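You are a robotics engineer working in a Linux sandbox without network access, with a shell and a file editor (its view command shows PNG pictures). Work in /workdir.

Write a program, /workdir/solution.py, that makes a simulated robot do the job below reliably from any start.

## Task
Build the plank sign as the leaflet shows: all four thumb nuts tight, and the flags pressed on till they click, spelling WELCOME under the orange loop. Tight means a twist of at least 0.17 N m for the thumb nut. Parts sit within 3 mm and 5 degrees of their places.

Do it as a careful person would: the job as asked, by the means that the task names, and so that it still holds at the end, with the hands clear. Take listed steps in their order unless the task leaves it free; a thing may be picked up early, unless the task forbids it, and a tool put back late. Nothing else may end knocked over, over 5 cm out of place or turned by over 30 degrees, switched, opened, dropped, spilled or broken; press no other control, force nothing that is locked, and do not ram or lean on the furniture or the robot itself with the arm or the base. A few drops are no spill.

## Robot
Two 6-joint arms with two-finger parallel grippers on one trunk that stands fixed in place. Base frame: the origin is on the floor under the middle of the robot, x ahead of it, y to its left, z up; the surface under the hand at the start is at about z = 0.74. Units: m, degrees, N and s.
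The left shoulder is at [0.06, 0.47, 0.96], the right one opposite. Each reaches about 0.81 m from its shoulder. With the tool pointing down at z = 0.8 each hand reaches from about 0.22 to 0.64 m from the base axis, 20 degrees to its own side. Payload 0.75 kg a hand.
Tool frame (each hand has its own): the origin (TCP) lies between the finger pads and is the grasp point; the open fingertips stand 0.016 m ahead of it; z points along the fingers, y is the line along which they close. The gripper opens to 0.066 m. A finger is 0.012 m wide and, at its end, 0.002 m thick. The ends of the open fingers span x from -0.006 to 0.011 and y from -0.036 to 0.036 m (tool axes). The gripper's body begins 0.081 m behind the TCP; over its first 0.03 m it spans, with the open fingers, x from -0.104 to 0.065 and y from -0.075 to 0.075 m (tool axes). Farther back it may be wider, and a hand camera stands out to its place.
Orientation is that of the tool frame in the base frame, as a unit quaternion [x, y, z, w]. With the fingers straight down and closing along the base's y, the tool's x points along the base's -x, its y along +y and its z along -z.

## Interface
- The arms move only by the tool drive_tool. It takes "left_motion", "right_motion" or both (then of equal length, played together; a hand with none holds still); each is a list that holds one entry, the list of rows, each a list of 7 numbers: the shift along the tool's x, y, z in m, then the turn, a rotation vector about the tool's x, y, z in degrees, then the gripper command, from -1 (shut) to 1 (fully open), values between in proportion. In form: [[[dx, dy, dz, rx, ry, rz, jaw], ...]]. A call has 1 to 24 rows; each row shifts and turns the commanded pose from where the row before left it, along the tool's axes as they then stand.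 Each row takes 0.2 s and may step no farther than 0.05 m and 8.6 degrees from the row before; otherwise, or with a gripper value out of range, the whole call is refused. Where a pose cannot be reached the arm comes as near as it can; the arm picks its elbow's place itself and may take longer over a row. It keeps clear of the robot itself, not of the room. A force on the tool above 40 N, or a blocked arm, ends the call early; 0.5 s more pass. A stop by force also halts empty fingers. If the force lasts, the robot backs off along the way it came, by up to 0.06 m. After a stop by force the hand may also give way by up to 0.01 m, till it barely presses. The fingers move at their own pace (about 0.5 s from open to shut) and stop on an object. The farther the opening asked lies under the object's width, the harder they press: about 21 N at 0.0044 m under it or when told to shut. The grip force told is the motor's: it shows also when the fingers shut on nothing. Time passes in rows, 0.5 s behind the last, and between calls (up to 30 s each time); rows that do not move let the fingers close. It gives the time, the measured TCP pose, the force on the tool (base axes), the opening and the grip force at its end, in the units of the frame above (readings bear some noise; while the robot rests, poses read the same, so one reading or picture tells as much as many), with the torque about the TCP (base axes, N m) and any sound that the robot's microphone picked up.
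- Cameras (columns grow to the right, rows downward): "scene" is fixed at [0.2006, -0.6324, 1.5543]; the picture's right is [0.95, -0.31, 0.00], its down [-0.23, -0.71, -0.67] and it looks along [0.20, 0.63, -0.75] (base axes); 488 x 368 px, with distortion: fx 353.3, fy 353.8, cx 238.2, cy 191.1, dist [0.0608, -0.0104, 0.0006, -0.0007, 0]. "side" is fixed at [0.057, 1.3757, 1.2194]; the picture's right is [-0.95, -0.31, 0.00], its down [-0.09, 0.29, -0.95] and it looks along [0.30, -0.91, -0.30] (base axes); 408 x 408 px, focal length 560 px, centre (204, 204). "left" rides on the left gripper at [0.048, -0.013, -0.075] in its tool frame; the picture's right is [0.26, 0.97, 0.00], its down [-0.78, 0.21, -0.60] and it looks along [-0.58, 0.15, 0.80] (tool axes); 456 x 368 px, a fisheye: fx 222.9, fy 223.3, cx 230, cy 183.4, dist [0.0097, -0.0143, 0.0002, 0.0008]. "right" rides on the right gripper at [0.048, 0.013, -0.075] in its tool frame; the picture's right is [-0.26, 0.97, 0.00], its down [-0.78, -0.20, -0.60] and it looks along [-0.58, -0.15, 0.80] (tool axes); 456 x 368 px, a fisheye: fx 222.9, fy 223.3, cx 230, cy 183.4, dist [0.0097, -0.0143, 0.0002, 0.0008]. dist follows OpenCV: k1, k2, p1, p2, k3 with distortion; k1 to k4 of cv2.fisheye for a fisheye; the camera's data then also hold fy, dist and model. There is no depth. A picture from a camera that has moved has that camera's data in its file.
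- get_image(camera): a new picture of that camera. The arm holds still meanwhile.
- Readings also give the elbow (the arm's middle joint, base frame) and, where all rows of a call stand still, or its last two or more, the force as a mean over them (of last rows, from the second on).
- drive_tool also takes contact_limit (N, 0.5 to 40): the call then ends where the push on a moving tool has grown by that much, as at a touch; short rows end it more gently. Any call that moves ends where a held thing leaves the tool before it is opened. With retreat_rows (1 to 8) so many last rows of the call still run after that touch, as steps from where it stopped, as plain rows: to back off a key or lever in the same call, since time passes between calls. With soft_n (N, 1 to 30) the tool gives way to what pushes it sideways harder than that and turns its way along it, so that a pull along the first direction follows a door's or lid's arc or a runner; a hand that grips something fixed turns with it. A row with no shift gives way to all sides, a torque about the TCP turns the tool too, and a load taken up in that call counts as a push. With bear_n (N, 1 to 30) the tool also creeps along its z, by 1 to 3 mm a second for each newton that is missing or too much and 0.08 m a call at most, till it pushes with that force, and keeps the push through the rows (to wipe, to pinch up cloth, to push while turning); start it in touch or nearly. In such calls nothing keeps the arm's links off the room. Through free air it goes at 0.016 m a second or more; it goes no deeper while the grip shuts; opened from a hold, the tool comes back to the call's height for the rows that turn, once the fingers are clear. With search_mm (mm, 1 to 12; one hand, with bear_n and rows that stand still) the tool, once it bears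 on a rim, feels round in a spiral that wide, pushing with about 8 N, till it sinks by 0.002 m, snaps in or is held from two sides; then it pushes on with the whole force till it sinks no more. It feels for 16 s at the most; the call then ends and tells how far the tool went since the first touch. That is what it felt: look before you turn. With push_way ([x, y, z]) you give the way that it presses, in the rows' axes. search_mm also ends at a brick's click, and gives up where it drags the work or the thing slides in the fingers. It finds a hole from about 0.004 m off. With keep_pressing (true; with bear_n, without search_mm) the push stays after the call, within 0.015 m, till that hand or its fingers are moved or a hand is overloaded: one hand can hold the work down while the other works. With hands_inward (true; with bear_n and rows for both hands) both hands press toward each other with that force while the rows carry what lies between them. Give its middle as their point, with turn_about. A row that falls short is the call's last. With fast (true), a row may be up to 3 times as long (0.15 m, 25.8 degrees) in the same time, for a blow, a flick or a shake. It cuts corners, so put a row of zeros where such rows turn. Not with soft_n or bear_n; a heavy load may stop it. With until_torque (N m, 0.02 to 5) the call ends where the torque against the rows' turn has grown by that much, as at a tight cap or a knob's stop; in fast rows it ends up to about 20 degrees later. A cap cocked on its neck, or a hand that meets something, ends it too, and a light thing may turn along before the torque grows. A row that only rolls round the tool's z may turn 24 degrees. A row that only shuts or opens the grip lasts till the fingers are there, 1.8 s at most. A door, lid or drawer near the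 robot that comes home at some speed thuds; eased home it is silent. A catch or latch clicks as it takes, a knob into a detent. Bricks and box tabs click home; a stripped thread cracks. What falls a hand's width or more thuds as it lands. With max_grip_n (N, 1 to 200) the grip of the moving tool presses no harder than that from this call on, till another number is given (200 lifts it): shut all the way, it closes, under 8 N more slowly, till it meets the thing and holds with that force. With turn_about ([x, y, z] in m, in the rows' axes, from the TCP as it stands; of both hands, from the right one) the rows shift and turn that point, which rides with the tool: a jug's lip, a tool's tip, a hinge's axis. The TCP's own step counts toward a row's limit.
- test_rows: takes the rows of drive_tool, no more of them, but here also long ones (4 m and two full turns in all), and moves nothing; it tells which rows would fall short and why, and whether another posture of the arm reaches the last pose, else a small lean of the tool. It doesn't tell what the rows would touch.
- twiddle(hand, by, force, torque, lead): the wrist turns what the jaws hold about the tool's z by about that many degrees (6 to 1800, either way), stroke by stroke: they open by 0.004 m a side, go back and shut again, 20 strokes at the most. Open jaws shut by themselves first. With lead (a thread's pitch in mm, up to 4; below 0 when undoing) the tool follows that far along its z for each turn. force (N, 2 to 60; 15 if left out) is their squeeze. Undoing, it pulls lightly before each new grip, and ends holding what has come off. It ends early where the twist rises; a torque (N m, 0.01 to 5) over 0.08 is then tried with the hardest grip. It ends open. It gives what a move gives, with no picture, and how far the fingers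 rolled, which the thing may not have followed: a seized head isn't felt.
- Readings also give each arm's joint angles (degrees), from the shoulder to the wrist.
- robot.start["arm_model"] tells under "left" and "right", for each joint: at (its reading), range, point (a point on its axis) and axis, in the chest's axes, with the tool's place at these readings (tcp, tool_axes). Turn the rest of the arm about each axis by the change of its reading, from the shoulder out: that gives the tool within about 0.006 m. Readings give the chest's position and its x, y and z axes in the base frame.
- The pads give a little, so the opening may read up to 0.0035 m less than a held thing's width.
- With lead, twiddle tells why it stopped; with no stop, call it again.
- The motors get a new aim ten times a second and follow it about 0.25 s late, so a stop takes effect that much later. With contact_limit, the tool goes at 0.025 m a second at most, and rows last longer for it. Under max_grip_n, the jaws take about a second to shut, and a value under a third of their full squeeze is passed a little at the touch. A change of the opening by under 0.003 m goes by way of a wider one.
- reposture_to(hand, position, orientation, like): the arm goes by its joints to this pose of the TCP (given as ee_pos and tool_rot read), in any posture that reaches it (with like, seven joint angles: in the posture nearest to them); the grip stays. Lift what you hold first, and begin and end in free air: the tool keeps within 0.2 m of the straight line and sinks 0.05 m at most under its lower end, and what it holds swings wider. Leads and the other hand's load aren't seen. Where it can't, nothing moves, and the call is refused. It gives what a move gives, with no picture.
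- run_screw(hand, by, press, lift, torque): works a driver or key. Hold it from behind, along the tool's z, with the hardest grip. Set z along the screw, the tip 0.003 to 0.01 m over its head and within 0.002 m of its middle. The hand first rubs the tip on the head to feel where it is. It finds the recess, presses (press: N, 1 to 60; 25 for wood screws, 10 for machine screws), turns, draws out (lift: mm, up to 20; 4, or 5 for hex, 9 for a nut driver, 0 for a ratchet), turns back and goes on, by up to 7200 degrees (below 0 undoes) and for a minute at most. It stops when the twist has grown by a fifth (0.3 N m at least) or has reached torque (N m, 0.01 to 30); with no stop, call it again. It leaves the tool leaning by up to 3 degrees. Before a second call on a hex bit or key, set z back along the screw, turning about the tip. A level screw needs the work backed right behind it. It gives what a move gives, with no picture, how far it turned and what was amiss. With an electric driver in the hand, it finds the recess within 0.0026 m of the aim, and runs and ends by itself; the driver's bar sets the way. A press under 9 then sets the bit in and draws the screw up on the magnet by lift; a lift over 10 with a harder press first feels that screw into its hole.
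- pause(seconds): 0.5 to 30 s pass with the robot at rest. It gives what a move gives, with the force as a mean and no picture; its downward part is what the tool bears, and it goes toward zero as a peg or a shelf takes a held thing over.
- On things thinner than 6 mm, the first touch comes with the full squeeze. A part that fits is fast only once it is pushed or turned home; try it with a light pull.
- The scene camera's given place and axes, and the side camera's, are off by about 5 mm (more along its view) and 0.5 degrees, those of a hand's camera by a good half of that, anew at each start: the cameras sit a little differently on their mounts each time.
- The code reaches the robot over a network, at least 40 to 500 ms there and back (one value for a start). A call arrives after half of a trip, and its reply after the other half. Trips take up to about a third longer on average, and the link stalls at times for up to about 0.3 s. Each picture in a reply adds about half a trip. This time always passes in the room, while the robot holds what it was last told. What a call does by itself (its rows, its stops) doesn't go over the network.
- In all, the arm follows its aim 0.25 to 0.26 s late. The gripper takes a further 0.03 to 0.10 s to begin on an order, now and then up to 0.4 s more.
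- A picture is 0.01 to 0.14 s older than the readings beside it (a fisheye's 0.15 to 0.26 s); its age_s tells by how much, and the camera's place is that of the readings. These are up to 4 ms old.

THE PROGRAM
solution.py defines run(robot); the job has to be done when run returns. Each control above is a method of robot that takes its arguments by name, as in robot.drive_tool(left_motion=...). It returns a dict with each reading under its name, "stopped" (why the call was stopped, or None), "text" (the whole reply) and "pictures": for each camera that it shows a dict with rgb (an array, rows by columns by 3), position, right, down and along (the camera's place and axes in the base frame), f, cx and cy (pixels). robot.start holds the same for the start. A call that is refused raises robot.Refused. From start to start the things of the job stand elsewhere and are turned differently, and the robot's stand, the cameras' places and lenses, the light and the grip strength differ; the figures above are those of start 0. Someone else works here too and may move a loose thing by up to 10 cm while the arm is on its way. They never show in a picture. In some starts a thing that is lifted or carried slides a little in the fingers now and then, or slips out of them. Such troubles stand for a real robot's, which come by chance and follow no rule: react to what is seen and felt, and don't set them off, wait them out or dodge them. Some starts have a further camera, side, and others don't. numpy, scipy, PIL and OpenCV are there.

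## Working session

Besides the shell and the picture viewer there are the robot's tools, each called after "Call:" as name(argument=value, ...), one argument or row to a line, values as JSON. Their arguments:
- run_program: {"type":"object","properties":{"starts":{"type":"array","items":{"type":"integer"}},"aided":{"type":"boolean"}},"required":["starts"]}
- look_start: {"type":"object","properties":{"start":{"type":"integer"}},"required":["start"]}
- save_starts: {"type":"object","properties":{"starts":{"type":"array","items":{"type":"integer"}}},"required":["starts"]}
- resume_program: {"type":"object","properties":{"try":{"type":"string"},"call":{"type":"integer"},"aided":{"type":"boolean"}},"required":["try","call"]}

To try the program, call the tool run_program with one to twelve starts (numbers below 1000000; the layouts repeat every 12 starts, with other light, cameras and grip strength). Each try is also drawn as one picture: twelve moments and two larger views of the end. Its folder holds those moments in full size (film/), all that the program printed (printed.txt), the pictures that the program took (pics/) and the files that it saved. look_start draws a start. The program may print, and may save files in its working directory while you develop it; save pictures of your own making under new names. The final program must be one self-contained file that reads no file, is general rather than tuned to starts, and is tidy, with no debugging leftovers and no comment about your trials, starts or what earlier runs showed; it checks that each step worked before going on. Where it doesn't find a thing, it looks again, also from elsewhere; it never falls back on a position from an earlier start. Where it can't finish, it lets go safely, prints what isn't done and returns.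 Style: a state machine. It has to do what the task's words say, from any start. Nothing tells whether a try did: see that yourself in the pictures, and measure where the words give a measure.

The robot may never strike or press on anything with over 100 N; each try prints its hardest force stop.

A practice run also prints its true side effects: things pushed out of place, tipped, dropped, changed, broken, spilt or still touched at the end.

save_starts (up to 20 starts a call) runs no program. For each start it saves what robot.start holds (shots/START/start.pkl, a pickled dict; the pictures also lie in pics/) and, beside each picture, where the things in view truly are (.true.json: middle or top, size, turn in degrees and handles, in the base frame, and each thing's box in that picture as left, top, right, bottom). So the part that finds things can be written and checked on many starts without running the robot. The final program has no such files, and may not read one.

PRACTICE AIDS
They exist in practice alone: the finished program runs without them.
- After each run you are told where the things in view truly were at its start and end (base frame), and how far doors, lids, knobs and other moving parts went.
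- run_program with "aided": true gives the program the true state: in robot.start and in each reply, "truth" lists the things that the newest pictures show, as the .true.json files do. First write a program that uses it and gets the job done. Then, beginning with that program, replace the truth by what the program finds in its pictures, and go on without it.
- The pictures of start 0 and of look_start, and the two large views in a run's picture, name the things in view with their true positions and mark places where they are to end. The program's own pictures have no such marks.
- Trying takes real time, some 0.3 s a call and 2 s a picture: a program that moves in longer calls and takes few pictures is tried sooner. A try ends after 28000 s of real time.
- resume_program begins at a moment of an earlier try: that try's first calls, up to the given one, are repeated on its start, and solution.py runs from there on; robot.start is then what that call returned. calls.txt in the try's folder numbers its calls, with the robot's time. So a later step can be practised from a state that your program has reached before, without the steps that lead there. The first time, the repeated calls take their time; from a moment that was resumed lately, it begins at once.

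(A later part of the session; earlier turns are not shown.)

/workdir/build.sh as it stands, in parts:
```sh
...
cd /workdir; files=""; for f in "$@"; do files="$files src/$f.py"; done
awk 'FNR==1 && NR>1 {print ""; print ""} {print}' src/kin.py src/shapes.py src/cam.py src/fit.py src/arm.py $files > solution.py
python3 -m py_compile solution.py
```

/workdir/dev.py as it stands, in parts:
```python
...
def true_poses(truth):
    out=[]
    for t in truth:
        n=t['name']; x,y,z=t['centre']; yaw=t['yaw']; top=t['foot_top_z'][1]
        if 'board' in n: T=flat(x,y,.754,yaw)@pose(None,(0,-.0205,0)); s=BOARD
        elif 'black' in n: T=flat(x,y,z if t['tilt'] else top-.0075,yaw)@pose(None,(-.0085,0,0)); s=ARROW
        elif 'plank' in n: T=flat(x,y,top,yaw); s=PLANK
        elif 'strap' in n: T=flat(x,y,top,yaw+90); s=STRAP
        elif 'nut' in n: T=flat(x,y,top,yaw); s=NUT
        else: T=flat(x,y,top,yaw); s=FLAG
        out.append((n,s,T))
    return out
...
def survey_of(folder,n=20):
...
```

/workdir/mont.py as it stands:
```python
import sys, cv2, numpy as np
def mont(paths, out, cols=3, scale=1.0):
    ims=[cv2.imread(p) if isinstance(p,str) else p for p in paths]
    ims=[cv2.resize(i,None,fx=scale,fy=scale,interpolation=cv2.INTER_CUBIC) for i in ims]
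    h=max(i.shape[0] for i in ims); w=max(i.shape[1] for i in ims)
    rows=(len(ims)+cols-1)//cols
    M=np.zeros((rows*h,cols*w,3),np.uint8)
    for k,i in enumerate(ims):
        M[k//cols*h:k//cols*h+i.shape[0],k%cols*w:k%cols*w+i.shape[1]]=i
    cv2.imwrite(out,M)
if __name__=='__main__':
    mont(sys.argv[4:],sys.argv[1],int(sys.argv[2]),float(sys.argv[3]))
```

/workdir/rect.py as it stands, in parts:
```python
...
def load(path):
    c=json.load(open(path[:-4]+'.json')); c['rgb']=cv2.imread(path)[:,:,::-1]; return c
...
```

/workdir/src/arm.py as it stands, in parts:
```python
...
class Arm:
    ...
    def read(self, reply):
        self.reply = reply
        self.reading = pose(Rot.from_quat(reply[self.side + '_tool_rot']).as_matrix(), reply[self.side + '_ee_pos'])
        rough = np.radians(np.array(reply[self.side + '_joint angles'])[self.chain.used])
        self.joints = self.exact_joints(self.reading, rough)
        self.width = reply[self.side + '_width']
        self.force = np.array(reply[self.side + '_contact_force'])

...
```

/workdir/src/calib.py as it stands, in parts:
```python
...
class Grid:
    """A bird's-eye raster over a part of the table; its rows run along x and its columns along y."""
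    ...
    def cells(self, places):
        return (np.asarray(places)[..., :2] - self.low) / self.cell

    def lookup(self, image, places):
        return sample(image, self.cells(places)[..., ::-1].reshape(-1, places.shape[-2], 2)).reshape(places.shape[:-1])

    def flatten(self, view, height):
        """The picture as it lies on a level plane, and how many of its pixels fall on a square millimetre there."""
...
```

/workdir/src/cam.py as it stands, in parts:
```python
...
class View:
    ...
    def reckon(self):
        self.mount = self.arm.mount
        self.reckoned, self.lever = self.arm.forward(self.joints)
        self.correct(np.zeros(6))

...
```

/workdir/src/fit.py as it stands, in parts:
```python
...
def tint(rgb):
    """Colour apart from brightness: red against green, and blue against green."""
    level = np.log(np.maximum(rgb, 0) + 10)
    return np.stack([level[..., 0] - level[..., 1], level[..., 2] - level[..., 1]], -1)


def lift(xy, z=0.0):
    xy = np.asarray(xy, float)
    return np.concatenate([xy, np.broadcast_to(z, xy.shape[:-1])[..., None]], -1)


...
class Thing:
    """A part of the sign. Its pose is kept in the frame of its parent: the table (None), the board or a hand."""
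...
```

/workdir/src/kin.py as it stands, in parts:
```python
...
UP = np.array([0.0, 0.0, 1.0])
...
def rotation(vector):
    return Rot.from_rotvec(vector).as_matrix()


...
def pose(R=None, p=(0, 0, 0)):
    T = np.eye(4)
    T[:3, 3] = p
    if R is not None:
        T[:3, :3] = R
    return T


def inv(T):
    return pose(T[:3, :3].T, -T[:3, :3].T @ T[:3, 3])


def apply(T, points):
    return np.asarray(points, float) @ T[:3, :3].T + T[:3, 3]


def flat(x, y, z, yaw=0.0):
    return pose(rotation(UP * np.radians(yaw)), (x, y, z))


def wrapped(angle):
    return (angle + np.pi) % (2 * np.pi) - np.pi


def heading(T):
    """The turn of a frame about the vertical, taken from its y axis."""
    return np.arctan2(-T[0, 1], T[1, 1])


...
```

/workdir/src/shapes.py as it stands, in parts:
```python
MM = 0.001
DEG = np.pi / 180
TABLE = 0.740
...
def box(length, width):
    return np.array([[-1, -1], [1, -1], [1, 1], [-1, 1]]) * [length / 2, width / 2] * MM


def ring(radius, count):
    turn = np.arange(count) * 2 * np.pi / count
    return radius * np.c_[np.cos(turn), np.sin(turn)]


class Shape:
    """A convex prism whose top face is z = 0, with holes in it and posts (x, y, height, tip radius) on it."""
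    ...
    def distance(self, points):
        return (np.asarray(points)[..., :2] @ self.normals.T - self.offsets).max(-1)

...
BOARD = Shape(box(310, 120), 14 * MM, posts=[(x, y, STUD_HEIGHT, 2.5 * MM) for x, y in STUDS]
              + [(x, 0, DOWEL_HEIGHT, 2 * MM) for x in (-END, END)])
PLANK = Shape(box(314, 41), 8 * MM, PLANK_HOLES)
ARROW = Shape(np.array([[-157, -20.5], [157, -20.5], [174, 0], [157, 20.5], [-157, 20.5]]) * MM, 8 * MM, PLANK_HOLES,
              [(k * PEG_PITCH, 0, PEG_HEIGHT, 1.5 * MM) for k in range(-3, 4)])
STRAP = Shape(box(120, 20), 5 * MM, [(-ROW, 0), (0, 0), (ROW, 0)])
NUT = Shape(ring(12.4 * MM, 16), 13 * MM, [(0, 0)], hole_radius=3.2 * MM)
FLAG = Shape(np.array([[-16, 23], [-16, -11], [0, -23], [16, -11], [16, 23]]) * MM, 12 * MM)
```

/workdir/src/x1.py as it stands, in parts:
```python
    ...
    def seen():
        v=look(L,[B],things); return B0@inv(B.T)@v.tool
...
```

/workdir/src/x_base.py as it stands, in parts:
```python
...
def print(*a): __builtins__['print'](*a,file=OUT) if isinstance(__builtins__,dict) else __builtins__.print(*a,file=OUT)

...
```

View /workdir/v/b.png

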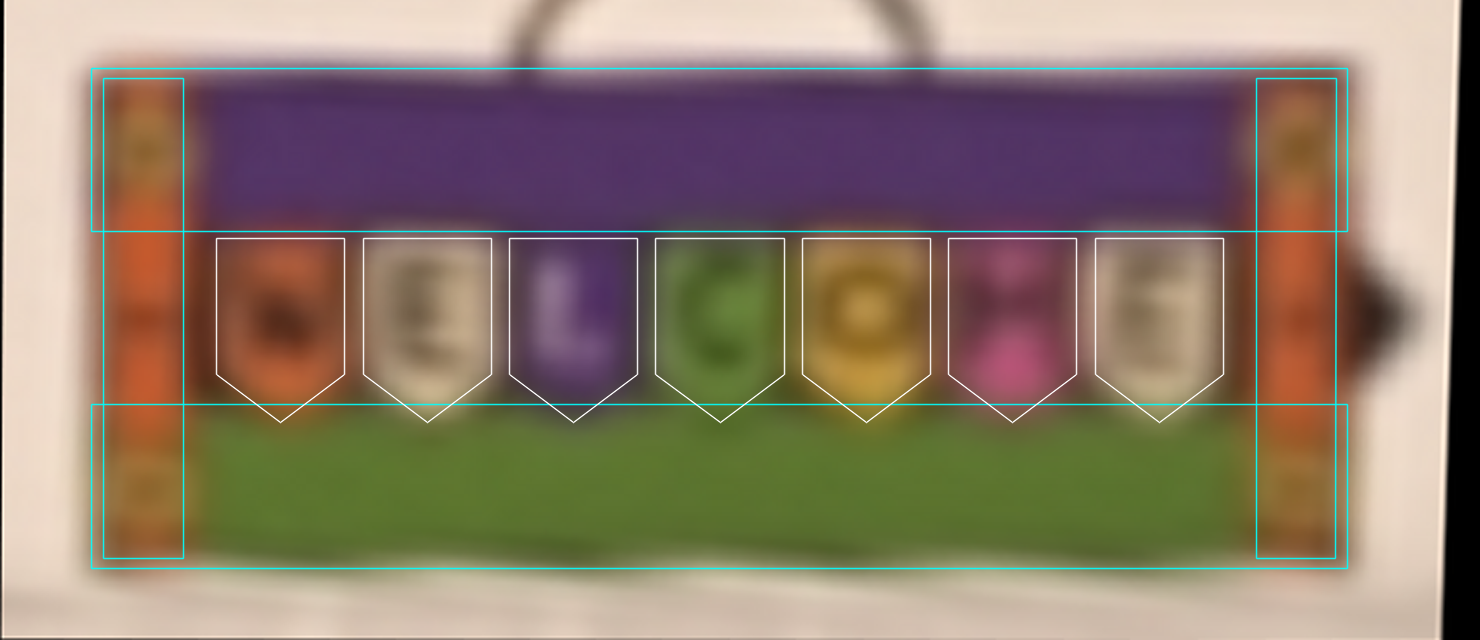

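```bash
cd /workdir && python3 - <<'EOF'
s=open('src/shapes.py').read()
s=s.replace("FLAG = Shape(np.array([[-16, 23], [-16, -11], [0, -23], [16, -11], [16, 23]]) * MM, 12 * MM)",
"FLAG = Shape(np.array([[-16, 20], [-16, -14], [0, -26], [16, -14], [16, 20]]) * MM, 12 * MM)\nTRAY = Shape(box(310, 228), 4 * MM)")
open('src/shapes.py','w').write(s)
s=open('dev.py').read()
s=s.replace("else: T=flat(x,y,top,yaw); s=FLAG","else: T=flat(x,y,top,yaw)@pose(None,(0,.003,0)); s=FLAG")
open('dev.py','w').write(s)
EOF
cat > src/find.py <<'EOF'
from scipy.optimize import linear_sum_assignment

WHOLE_TABLE = (0.19, -0.66), (0.78, 0.76)
RACK_TOP = TABLE + 16 * MM
OVAL = ring(1.0, 16) * [8.5, 12] + [0, 2.5]
LOOP = ring(1.0, 24)[1:12] * [51 * MM, 39 * MM] + [0, 60 * MM]
STROKES = {'W': [(-10, 14), (-5, -9), (0, 8), (5, -9), (10, 14)], 'L': [(-7, 14), (-7, -9), (8, -9)],
           'E': [(8, 14), (-7, 14), (-7, 2.5), (6, 2.5), (-7, 2.5), (-7, -9), (8, -9)],
           'C': OVAL[2:15], 'O': np.r_[OVAL, OVAL[:1]], 'M': [(-9, -9), (-9, 14), (0, -3), (9, 14), (9, -9)]}
TINTS = {'purple plank': (0.14, 0.94), 'black plank': (-0.17, 0.33), 'green plank': (-0.47, -0.42),
         'strap': (0.38, -0.31), 'tray': (-0.2, 0.35), 'board': (0.06, -0.06),
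         'W': (0.41, -0.4), 'E': (-0.13, 0.16), 'L': (0.21, 0.99), 'C': (-0.47, -0.52), 'O': (0, -0.64), 'M': (0.42, 0.64)}


def mean_over(weights):
    return weights / weights.sum()


def gap_to_line(points, line):
    line = np.asarray(line, float)
    a, along = line[:-1], np.diff(line, axis=0)
    offset = points[..., None, :2] - a
    share = np.clip((offset * along).sum(-1) / (along ** 2).sum(-1), 0, 1)
    return np.linalg.norm(offset - share[..., None] * along, axis=-1).min(-1)


def table_tint(views):
    grid = Grid((0.27, -0.5), (0.65, 0.6), 5 * MM)
    flats = [grid.flatten(view, TABLE) for view in views]
    return np.median([np.median(tint(image[detail > 0.1]), axis=0) for image, detail in flats], axis=0)


class Mosaic:
    """What several pictures show on one level plane: tint against the table's, dark spots and edges."""

    def __init__(self, views, height):
        self.grid, self.height = Grid(*WHOLE_TABLE, 1.6 * MM), height
        layers, total = 0, 1e-9
        for view in views:
            image, detail = self.grid.flatten(view, height)
            image = cv2.GaussianBlur(image, (0, 0), 0.6)
            a, b = (cv2.Sobel(np.sqrt(image + 10), -1, *order, scale=1 / 8) for order in ((0, 1), (1, 0)))
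            strength = (a * a + b * b).sum(2) + 0.05
            light = np.log(image.mean(2) + 10)
            dark = cv2.GaussianBlur(light, (0, 0), 3) - light
            share = cv2.erode(detail, np.ones((3, 3))) ** 2
            layers = layers + share[..., None] * np.dstack([
                tint(image) - view.arm.wood, dark, (a * a - b * b).sum(2) / strength, 2 * (a * b).sum(2) / strength])
            total = total + share
        layers = (layers / total[..., None]).astype(np.float32)
        self.tint, self.dark, self.edges = layers[..., :2], layers[..., 2], (layers[..., 3], layers[..., 4])
        self.seen = total > 1e-4

    def like(self, name):
        own = np.array(TINTS[name])
        spread = 0.1 + 0.2 * np.linalg.norm(own)
        return (np.exp(-0.5 * ((self.tint - own) ** 2).sum(2) / spread ** 2) * self.seen).astype(np.float32)

    def covered(self, thing, margin=0.0):
        return thing.shape.distance(apply(inv(thing.T), lift(self.grid.places, thing.T[2, 3]))) < margin

    def scan(self, shape, span, marks, allowed, count):
        """The best places for a shape. marks gives, for points in its frame, pairs of a layer and its weights."""
        cell = self.grid.cell
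        half = int((shape.radius + 10 * MM) / cell)
        around = lift(np.moveaxis(np.indices((2 * half + 1,) * 2) - half, 0, -1) * cell)
        step = min(7 * MM / shape.radius, 8 * DEG)
        blur = np.hypot(1.3 * MM, np.linalg.norm(around, axis=2) * step / 3)
        yaws, scores = np.arange(0, span * DEG, step), []
        for yaw in yaws:
            local = around @ rotation(UP * yaw)
            gaps = local[..., :2] @ shape.normals.T - shape.offsets
            rim = mean_over(np.exp(-0.5 * (gaps.max(2) / blur) ** 2) / blur)
            way = 2 * (np.arctan2(*shape.normals.T[::-1])[gaps.argmax(2)] + yaw)
            terms = [*zip(self.edges, (rim * np.cos(way), rim * np.sin(way))), *marks(local, gaps.max(2))]
            scores.append(sum(cv2.filter2D(layer, -1, weights.astype(np.float32), borderType=cv2.BORDER_CONSTANT)
                              for layer, weights in terms))
        best, found = np.where(allowed, np.max(scores, axis=0), -1), []
        for _ in range(count):
            at = np.unravel_index(best.argmax(), best.shape)
            T = flat(*self.grid.places[at], self.height, yaws[np.argmax([score[at] for score in scores])] / DEG)
            found.append((float(best[at]), T))
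            best[shape.distance(apply(inv(T), lift(self.grid.places))) < 12 * MM] = -1
        return found

    def painted(self, name, shape, allowed, count=1):
        like = self.like(name)

        def marks(local, gap):
            return [(like, mean_over(gap < -2 * MM) - 0.7 * mean_over((gap > 3 * MM) & (gap < 9 * MM)))]

        return self.scan(shape, 360 if shape is ARROW else 180, marks, allowed, count)

    def boards(self, allowed):
        wood, red = self.like('board'), np.clip(self.tint[..., 0], -0.1, 0.3)

        def marks(local, gap):
            off = gap_to_line(local, LOOP)
            return [(wood, 0.5 * mean_over(gap < 0)),
                    (red, 3 * (mean_over(off < 2.5 * MM) - mean_over((off > 5 * MM) & (off < 10 * MM) & (gap > 0))))]

        return self.scan(BOARD, 360, marks, allowed, 1)

    def nuts(self, allowed, count):
        def marks(local, gap):
            radius = np.linalg.norm(local, axis=2)
            return [(np.minimum(self.dark, 0.15), 2 * (mean_over(radius < 2.5 * MM) - mean_over(np.abs(gap + 6 * MM) < 2 * MM)))]

        return self.scan(NUT, 1, marks, allowed, count)

    def flags(self, letters, allowed):
        """One place for each of these letters, by outline, colour and strokes."""
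        places = self.scan(FLAG, 360, lambda local, gap: [], allowed, len(letters) + 8)
        face = Grid((-13 * MM, -16 * MM), (13 * MM, 18 * MM), 1 * MM).places
        merits = []
        for letter in letters:
            ink = np.exp(-0.5 * (gap_to_line(face / MM, STROKES[letter]) / 1.8) ** 2) * (-1 if letter == 'L' else 1)
            like, row = self.like(letter), []
            for outline, T in places:
                spots = apply(T, lift(face))
                writing = max(np.corrcoef(ink.ravel(), self.grid.lookup(self.dark, spots + nudge).ravel() + 1e-9 * ink.ravel())[0, 1]
                              for nudge in lift(np.r_[ring(1.5 * MM, 6), [[0, 0]]]))
                row.append(outline + 0.7 * writing + 0.5 * np.percentile(self.grid.lookup(like, spots), 70))
            merits.append(row)
        return [(merits[row][column], places[column][1]) for row, column in zip(*linear_sum_assignment(merits, True))]
EOF
cat > w4.py <<'EOF'
exec(open('dev.py').read())
def err(T,truth,key,sym):
    c=[(np.linalg.norm((T-t)[:2,3]),t) for n,s,t in truth if key in n]; d,t=min(c,key=lambda x:x[0])
    return f"{d/MM:.0f}/{abs(wrapped((heading(T)-heading(t))*sym)/sym/DEG) if sym else 0:.0f}"
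for s in sys.argv[1:]:
    arms,views,truth=survey_of(f'runs/021_start{s}'); t0=time.time()
    for a,e in zip(arms,pickle.load(open(f'v/cal{s}.pkl','rb'))): a.errors=e
    for v in views: v.reckon()
    for a in arms: a.wood=table_tint([v for v in views if v.arm is a])
    hi,lo=Mosaic(views,.762),Mosaic(views,.753); out=[f'{s} {time.time()-t0:.0f}s']; free=lo.seen.copy()
    def take(name,sh,T,m=.008):
        global free
        t=Thing(name,sh,T); free&=~lo.covered(t,m)
    for n,sh,k in (('purple plank',PLANK,1),('green plank',PLANK,1),('black plank',ARROW,1),('strap',STRAP,2)):
        r=hi.painted(n,sh,free,k+1); out.append(n[:2]+' '+' '.join(f'{sc:.2f}:{err(T,truth,n,1 if sh is ARROW else 2)}' for sc,T in r))
        for sc,T in r[:k]: take(n,sh,T)
    sc,T=lo.boards(free)[0]; out.append(f'bo {sc:.2f}:{err(T,truth,"board",1)}'); take('b',BOARD,T)
    sc,T=lo.painted('tray',TRAY,free)[0]; out.append(f'tray {sc:.2f}'); tray=T
    nm=dict(W='orange l',E='cream',L='purple l',C='green l',O='yellow',M='pink'); r=lo.flags('WELCOME',free)
    out.append(' '.join(f'{l}{sc:.2f}:{err(T,truth,nm[l],1)}' for l,(sc,T) in zip('WELCOME',r)))
    for sc,T in r: take('f',FLAG,T)
    out.append('nuts '+' '.join(f'{sc:.2f}:{err(T,truth,"nut",0)}' for sc,T in lo.nuts(free,6)))
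    print(' | '.join(out),f'{time.time()-t0:.0f}s',flush=True)
    im=np.dstack([np.hypot(*lo.edges)*255]*3).astype(np.uint8); cv2.polylines(im,[np.int32(lo.grid.cells(apply(tray,lift(TRAY.outline)))[:,::-1])],True,(0,0,255),1); cv2.imwrite(f'v/e{s}.png',im[::-1,::-1])
EOF
export OMP_NUM_THREADS=1 OPENBLAS_NUM_THREADS=1; python3 w4.py 0 1 2 3 4 5 > v/o1.txt & python3 w4.py 6 7 8 9 10 11 > v/o2.txt; wait; cat v/o1.txt v/o2.txt
```

```text
0 4s | pu 1.64:4/0 0.67:174/3 | gr 1.53:5/0 0.59:135/0 | bl 1.44:5/0 0.89:361/95 | st 1.51:3/0 1.40:4/0 0.89:144/79 | bo 1.15:3/2 | tray 1.50 | W1.61:4/3 E1.73:339/93 L1.84:3/2 C1.77:5/1 O1.78:1/2 M1.84:4/2 E1.70:5/3 | nuts 1.24:2/0 1.23:3/0 1.17:3/0 1.04:3/0 0.60:545/0 0.57:320/0 57s
1 4s | pu 1.62:2/0 0.66:67/0 | gr 1.53:1/0 0.60:135/0 | bl 1.44:1/0 0.81:419/90 | st 1.33:4/0 1.20:2/0 0.93:151/81 | bo 1.12:10/2 | tray 1.39 | W1.83:2/3 E1.81:2/0 L1.83:1/3 C1.85:1/0 O1.78:3/1 M1.75:1/1 E1.67:211/72 | nuts 1.21:1/0 1.16:1/0 1.02:1/0 0.86:4/0 0.57:323/0 0.56:138/0 55s
2 4s | pu 1.66:3/1 0.69:170/1 | gr 1.56:4/1 0.77:169/2 | bl 1.11:14/0 0.88:556/104 | st 1.45:2/1 1.30:2/1 0.91:137/80 | bo 1.40:2/0 | tray 1.42 | W1.81:3/2 E1.82:91/48 L1.86:2/0 C1.69:0/2 O1.82:2/1 M1.76:3/3 E1.78:2/0 | nuts 1.24:2/0 1.22:3/0 1.16:2/0 0.81:2/0 0.51:302/0 0.49:301/0 58s
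3 4s | pu 1.77:2/0 0.78:203/3 | gr 1.65:1/0 0.73:271/3 | bl 1.48:10/0 0.87:447/104 | st 1.33:1/1 1.25:3/1 0.95:142/89 | bo 1.35:5/1 | tray 1.54 | W1.58:1/1 E1.85:1/0 L1.80:2/3 C1.80:2/1 O1.87:0/2 M1.79:2/2 E1.74:334/120 | nuts 1.15:2/0 1.10:2/0 1.04:2/0 0.95:2/0 0.62:179/0 0.58:458/0 57s
4 4s | pu 1.70:4/1 0.76:66/1 | gr 1.65:4/1 0.65:287/13 | bl 1.39:15/0 0.88:547/78 | st 1.43:4/2 1.16:8/2 0.99:133/84 | bo 1.32:11/2 | tray 1.42 | W1.87:8/2 E1.81:5/1 L1.78:8/1 C1.75:3/2 O1.89:5/2 M1.83:7/4 E1.73:226/153 | nuts 1.21:6/0 1.18:1/0 1.16:6/0 0.83:7/0 0.61:220/0 0.59:254/0 55s
5 4s | pu 1.54:9/3 0.67:163/0 | gr 1.49:7/3 0.62:164/3 | bl 1.40:9/2 0.78:311/100 | st 1.23:11/2 1.09:12/2 0.90:146/86 | bo 1.44:4/0 | tray 1.48 | W1.76:6/0 E1.69:211/72 L1.90:4/2 C1.77:4/2 O1.88:5/3 M1.77:4/0 E1.85:4/0 | nuts 1.31:3/0 1.28:4/0 1.26:3/0 0.93:5/0 0.64:170/0 0.56:623/0 61s
6 5s | pu 1.65:6/0 0.73:70/0 | gr 1.50:7/2 0.67:137/0 | bl 1.53:9/0 0.83:357/83 | st 1.26:10/3 1.18:9/3 0.96:118/89 | bo 1.32:11/1 | tray 1.49 | W1.86:4/1 E1.80:87/86 L1.86:4/1 C1.88:4/2 O1.77:7/4 M1.77:5/3 E1.67:5/2 | nuts 1.19:5/0 1.17:4/0 1.09:6/0 1.06:4/0 0.63:426/0 0.60:416/0 60s
7 5s | pu 1.61:3/1 0.63:166/2 | gr 1.52:4/1 0.63:166/1 | bl 1.40:3/0 0.85:366/102 | st 1.32:6/2 1.04:2/2 0.90:156/84 | bo 1.15:9/0 | tray 1.59 | W1.72:6/2 E1.78:3/1 L1.78:6/2 C1.77:4/4 O1.84:3/0 M1.80:3/1 E1.72:3/4 | nuts 1.20:3/0 1.03:5/0 0.77:8/0 0.76:9/0 0.58:263/0 0.56:431/0 57s
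8 4s | pu 1.53:2/1 0.63:70/1 | gr 1.50:2/1 0.57:138/1 | bl 1.37:1/1 0.79:326/87 | st 1.30:3/1 1.13:2/1 0.93:171/80 | bo 1.16:3/1 | tray 1.42 | W1.77:1/4 E1.77:1/2 L1.65:5/3 C1.81:2/2 O1.90:1/1 M1.81:1/2 E1.65:88/122 | nuts 1.25:1/0 1.00:1/0 0.95:0/0 0.95:1/0 0.53:159/0 0.50:520/0 54s
9 4s | pu 1.70:4/0 0.78:68/0 | gr 1.63:4/0 0.72:136/0 | bl 1.56:6/1 0.84:422/89 | st 1.37:2/1 1.32:4/1 0.93:130/86 | bo 1.19:2/3 | tray 1.51 | W1.85:5/3 E1.81:5/3 L1.70:2/4 C1.78:4/0 O1.87:5/2 M1.76:6/2 E1.77:285/69 | nuts 1.29:4/0 1.21:5/0 1.16:5/0 0.82:2/0 0.63:306/0 0.53:637/0 61s
10 4s | pu 1.67:8/1 0.69:74/1 | gr 1.56:7/1 0.63:165/1 | bl 1.45:7/1 0.82:397/108 | st 1.36:9/3 1.23:7/4 0.89:152/85 | bo 1.22:10/2 | tray 1.44 | W1.81:9/1 E1.84:285/169 L1.74:9/3 C1.79:9/0 O1.80:4/4 M1.84:3/2 E1.77:10/1 | nuts 1.25:4/0 1.21:7/0 1.14:3/0 1.14:8/0 0.56:317/0 0.54:283/0 54s
11 4s | pu 1.62:8/1 0.69:163/1 | gr 1.54:7/1 0.59:164/1 | bl 1.41:9/0 0.84:400/115 | st 1.28:10/2 1.18:7/2 0.93:167/90 | bo 1.32:8/1 | tray 1.41 | W1.67:9/3 E1.76:184/152 L1.88:7/0 C1.70:7/1 O1.84:7/2 M1.85:7/0 E1.75:5/0 | nuts 1.21:6/0 1.19:7/0 0.86:9/0 0.84:6/0 0.54:266/0 0.54:487/0 60s
```

```bash
cd /workdir && ls && ls src runs && wc -l src/*.py && cat build.sh
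```

```text
__pycache__
build.sh
cal1.py
cal2.py
cal3.py
cal4.py
cal5.py
dev.py
fing.py
geo1.py
geo2.py
geo3.py
geo4.py
geo5.py
j1.py
j2.py
lay.py
mont.py
old
pics
rect.py
runs
shots
solution.py
src
start0
t1.py
t2.py
t3.py
t4.py
t5.py
t6.py
t7.py
v
w1.py
w2.py
w3.py
w4.py
runs:
002_start7
003_start0
004_start0
005_start0
005_start2
005_start4
005_start7
005_start8
006_start7
008_start0
008_start4
008_start7
008_start8
009_start7
010_start0
010_start6
011_start0
011_start4
011_start7
012_start5
013_start5
014_start5
015_start5
016_start17
016_start5
017_start17
017_start5
018_start17
018_start5
019_start17
019_start5
020_start17
021_start0
021_start1
021_start10
021_start11
021_start2
021_start3
021_start4
021_start5
021_start6
021_start7
021_start8
021_start9

src:
arm.py
calib.py
cam.py
e1.py
e2.py
e3.py
e_base.py
find.py
fit.py
kin.py
shapes.py
x1.py
x10.py
x11.py
x12.py
x13.py
x2.py
x3.py
x4.py
x5.py
x5b.py
x6.py
x7.py
x8.py
x9.py
x_base.py
  191 src/arm.py
   93 src/calib.py
   85 src/cam.py
   35 src/e1.py
   32 src/e2.py
   24 src/e3.py
   26 src/e_base.py
  125 src/find.py
  280 src/fit.py
   84 src/kin.py
   51 src/shapes.py
   20 src/x1.py
   49 src/x10.py
   88 src/x11.py
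   64 src/x12.py
   12 src/x13.py
   23 src/x2.py
   29 src/x3.py
    8 src/x4.py
   84 src/x5.py
   78 src/x5b.py
   33 src/x6.py
   39 src/x7.py
   41 src/x8.py
   90 src/x9.py
   93 src/x_base.py
 1777 total
#!/bin/bash
cd /workdir; files=""; for f in "$@"; do files="$files src/$f.py"; done
awk 'FNR==1 && NR>1 {print ""; print ""} {print}' src/kin.py src/shapes.py src/cam.py src/fit.py src/arm.py $files > solution.py
python3 -m py_compile solution.py
```

```bash
cd /workdir && cat src/kin.py src/shapes.py src/cam.py
```

```text
import numpy as np
from scipy.spatial.transform import Rotation as Rot

UP = np.array([0.0, 0.0, 1.0])


def unit(v):
    return np.asarray(v, float) / (np.linalg.norm(v) + 1e-12)


def rotation(vector):
    return Rot.from_rotvec(vector).as_matrix()


def rotvec(matrix):
    return Rot.from_matrix(matrix).as_rotvec()


def pose(R=None, p=(0, 0, 0)):
    T = np.eye(4)
    T[:3, 3] = p
    if R is not None:
        T[:3, :3] = R
    return T


def inv(T):
    return pose(T[:3, :3].T, -T[:3, :3].T @ T[:3, 3])


def apply(T, points):
    return np.asarray(points, float) @ T[:3, :3].T + T[:3, 3]


def flat(x, y, z, yaw=0.0):
    return pose(rotation(UP * np.radians(yaw)), (x, y, z))


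def wrapped(angle):
    return (angle + np.pi) % (2 * np.pi) - np.pi


def heading(T):
    """The turn of a frame about the vertical, taken from its y axis."""
    return np.arctan2(-T[0, 1], T[1, 1])


def down(p, yaw=0.0, pitch=0.0, roll=0.0):
    R = Rot.from_euler('ZYX', [yaw, -pitch, roll], degrees=True).as_matrix()
    return pose(R @ np.diag([-1.0, 1.0, -1.0]), p)


class Chain:
    """Forward and inverse kinematics of one arm, from the robot's own model."""

    def __init__(self, model, chest):
        used = [i for i, (low, high) in enumerate(model['range']) if high > low]
        self.used = used
        self.at = np.radians(np.array(model['at'])[used])
        self.range = np.radians(np.array(model['range'])[used])
        self.point = np.array(model['point'])[used] + chest
        self.axis = np.array([unit(model['axis'][i]) for i in used])
        self.home = pose(Rot.from_matrix(np.array(model['tool_axes']).T).as_matrix(), np.array(model['tcp']) + chest)

    def forward(self, q):
        T, points, axes = np.eye(4), [], []
        for R, point, axis in zip(rotation(self.axis * (q - self.at)[:, None]), self.point, self.axis):
            points.append(apply(T, point))
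            axes.append(T[:3, :3] @ axis)
            T = T @ pose(R, point - R @ point)
        T = T @ self.home
        axes = np.array(axes)
        return T, np.vstack([np.cross(axes, T[:3, 3] - np.array(points)).T, axes.T])

    def inverse(self, T, q):
        q = q.copy()
        for _ in range(40):
            now, J = self.forward(q)
            e = np.r_[T[:3, 3] - now[:3, 3], rotvec(T[:3, :3] @ now[:3, :3].T)]
            if np.abs(e).max() < 1e-6:
                return q
            step = np.linalg.solve(J.T @ J + 1e-6 * np.eye(6), J.T @ e)
            q += step * min(1.0, 0.4 / np.abs(step).max())
        return None
MM = 0.001
DEG = np.pi / 180
TABLE = 0.740
END, ROW, PEG_PITCH = 144 * MM, 42 * MM, 36.6 * MM
HOLE, POST = 3.5 * MM, 3.0 * MM
STUD_HEIGHT, DOWEL_HEIGHT, PEG_HEIGHT = 22 * MM, 13 * MM, 7.5 * MM


def box(length, width):
    return np.array([[-1, -1], [1, -1], [1, 1], [-1, 1]]) * [length / 2, width / 2] * MM


def ring(radius, count):
    turn = np.arange(count) * 2 * np.pi / count
    return radius * np.c_[np.cos(turn), np.sin(turn)]


class Shape:
    """A convex prism whose top face is z = 0, with holes in it and posts (x, y, height, tip radius) on it."""

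    def __init__(self, outline, height, holes=(), posts=(), hole_radius=HOLE):
        self.outline, self.height = np.array(outline, float), height
        self.holes, self.posts, self.hole_radius = holes, posts, hole_radius
        self.sides = np.roll(self.outline, -1, 0) - self.outline
        self.lengths = np.linalg.norm(self.sides, axis=1)
        self.normals = np.c_[self.sides[:, 1], -self.sides[:, 0]] / self.lengths[:, None]
        self.offsets = (self.normals * self.outline).sum(1)
        self.radius = np.linalg.norm(self.outline, axis=1).max()

    def distance(self, points):
        return (np.asarray(points)[..., :2] @ self.normals.T - self.offsets).max(-1)

    def hides(self, eye, points, margin):
        normals = np.vstack([np.c_[self.normals, np.zeros(len(self.normals))], UP, -UP])
        room = np.r_[self.offsets + margin, -0.7 * MM, self.height] - normals @ eye
        rate = (points - eye) @ normals.T
        t = room / np.where(np.abs(rate) < 1e-12, 1e-12, rate)
        return np.where(rate < 0, t, 0).max(1) < np.where(rate >= 0, t, 1).min(1).clip(max=1)


STUDS = [(x, y) for x in (-END, END) for y in (-ROW, ROW)]
PLANK_HOLES = [(-END, 0), (END, 0)]
BOARD = Shape(box(310, 120), 14 * MM, posts=[(x, y, STUD_HEIGHT, 2.5 * MM) for x, y in STUDS]
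              + [(x, 0, DOWEL_HEIGHT, 2 * MM) for x in (-END, END)])
PLANK = Shape(box(314, 41), 8 * MM, PLANK_HOLES)
ARROW = Shape(np.array([[-157, -20.5], [157, -20.5], [174, 0], [157, 20.5], [-157, 20.5]]) * MM, 8 * MM, PLANK_HOLES,
              [(k * PEG_PITCH, 0, PEG_HEIGHT, 1.5 * MM) for k in range(-3, 4)])
STRAP = Shape(box(120, 20), 5 * MM, [(-ROW, 0), (0, 0), (ROW, 0)])
NUT = Shape(ring(12.4 * MM, 16), 13 * MM, [(0, 0)], hole_radius=3.2 * MM)
FLAG = Shape(np.array([[-16, 20], [-16, -14], [0, -26], [16, -14], [16, 20]]) * MM, 12 * MM)
TRAY = Shape(box(310, 228), 4 * MM)
import cv2

LENS_FIELD = 1.02
FINGER_HULLS = [np.array(hull) * MM for hull in (
    [(9.5, 0, 15), (-2, 0, 15), (9.5, 2, 15), (-2, 2, 15), (20.5, 5.6, -40), (20, 23.5, -40), (-20, 6.7, -57),
     (-20, 25, -57)],
    [(x, y, z) for y in (6, 27) for x, z in ((19, -38), (26, -44), (27.5, -52), (21, -62), (21, -70), (-22, -70),
                                             (-22, -55))])]


class View:
    """One picture with its lens; points are given in the camera's own frame."""

    def __init__(self, picture, arm=None):
        axes = np.array([picture['right'], picture['down'], picture['along']], float).T
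        self.T = pose(Rot.from_matrix(axes).as_matrix(), picture['position'])
        self.f = np.array([picture['f'], picture.get('fy', picture['f'])])
        self.c = np.array([picture['cx'], picture['cy']])
        self.dist = np.array(picture.get('dist', np.zeros(5)), float)
        self.fisheye = picture.get('model') == 'fisheye'
        self.rgb = np.asarray(picture['rgb'], np.float32)
        self.arm, self.tool, self.mount = arm, self.T, np.eye(4)
        self.clear = np.zeros(self.rgb.shape[:2], np.float32)
        self.clear[3:-3, 3:-3] = 1
        self.reckoned, self.lever = self.T, np.eye(6)
        self.spread = np.array([0.02 * MM] * 3 + [0.01 * DEG] * 3)
        if arm is not None:
            self.joints, self.width = arm.exact_joints(self.T @ inv(arm.nominal_mount), arm.joints), arm.width
            self.reckon()
            self.mask_fingers(arm.width)
        self.correct(np.zeros(6))
        level = np.sqrt(self.rgb + 10)
        rough = np.linalg.norm(level - cv2.blur(level, (5, 5)), axis=2)
        self.grain = 0.03 + 0.7 * float(np.median(rough[self.clear > 0]))

    def reckon(self):
        self.mount = self.arm.mount
        self.reckoned, self.lever = self.arm.forward(self.joints)
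        self.correct(np.zeros(6))

    def correct(self, twist):
        self.tool = shifted(self.reckoned, twist)
        self.T = self.tool @ self.mount

    def mask_fingers(self, width):
        rows, columns = np.indices(self.clear.shape)
        self.clear[np.hypot(columns - self.c[0], rows - self.c[1]) > LENS_FIELD * self.f[0]] = 0
        for side in (-1, 1):
            for hull in FINGER_HULLS:
                corners = apply(inv(self.mount), (hull + [0, width / 2, 0]) * [1, side, 1])
                share = np.linspace(0, 1, 7)[:, None, None, None]
                lines = self.project((corners[:, None] * share + corners * (1 - share)).reshape(-1, 3))
                outline = cv2.convexHull(np.round(lines).astype(np.int32))
                cv2.fillConvexPoly(self.clear, outline, 0)
                cv2.polylines(self.clear, [outline], True, 0, 9)

    def project(self, X):
        r = np.hypot(X[..., 0], X[..., 1]) + 1e-12
        k = self.dist
        if self.fisheye:
            t = np.arctan2(r, X[..., 2])
            q = t * t
            s = t * (1 + q * (k[0] + q * (k[1] + q * (k[2] + q * k[3])))) / r
        else:
            s = 1 / np.maximum(X[..., 2], 1e-3)
            q = np.minimum((r * s) ** 2, 3.0)
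            s = s * (1 + q * (k[0] + q * k[1]))
        return self.c + self.f * X[..., :2] * s[..., None]

    def rays(self, pixels):
        m = (np.asarray(pixels, float) - self.c) / self.f
        d = np.linalg.norm(m, axis=-1) + 1e-12
        k, t = self.dist, d.copy()
        for _ in range(8):
            q = t * t
            t = d / (1 + q * (k[0] + q * (k[1] + (q * (k[2] + q * k[3]) if self.fisheye else 0))))
        t = t if self.fisheye else np.arctan(t)
        return np.concatenate([m * (np.sin(t) / d)[..., None], np.cos(t)[..., None]], -1)


def sample(image, pixels, how=cv2.INTER_LINEAR):
    pixels = np.asarray(pixels, np.float32)
    grid = pixels.reshape(-1, pixels.shape[-2], 2) if pixels.ndim > 2 else pixels[:, None]
    out = cv2.remap(image, grid, None, how, borderMode=cv2.BORDER_CONSTANT)
    return out.reshape(pixels.shape[:-1] + image.shape[2:])
```

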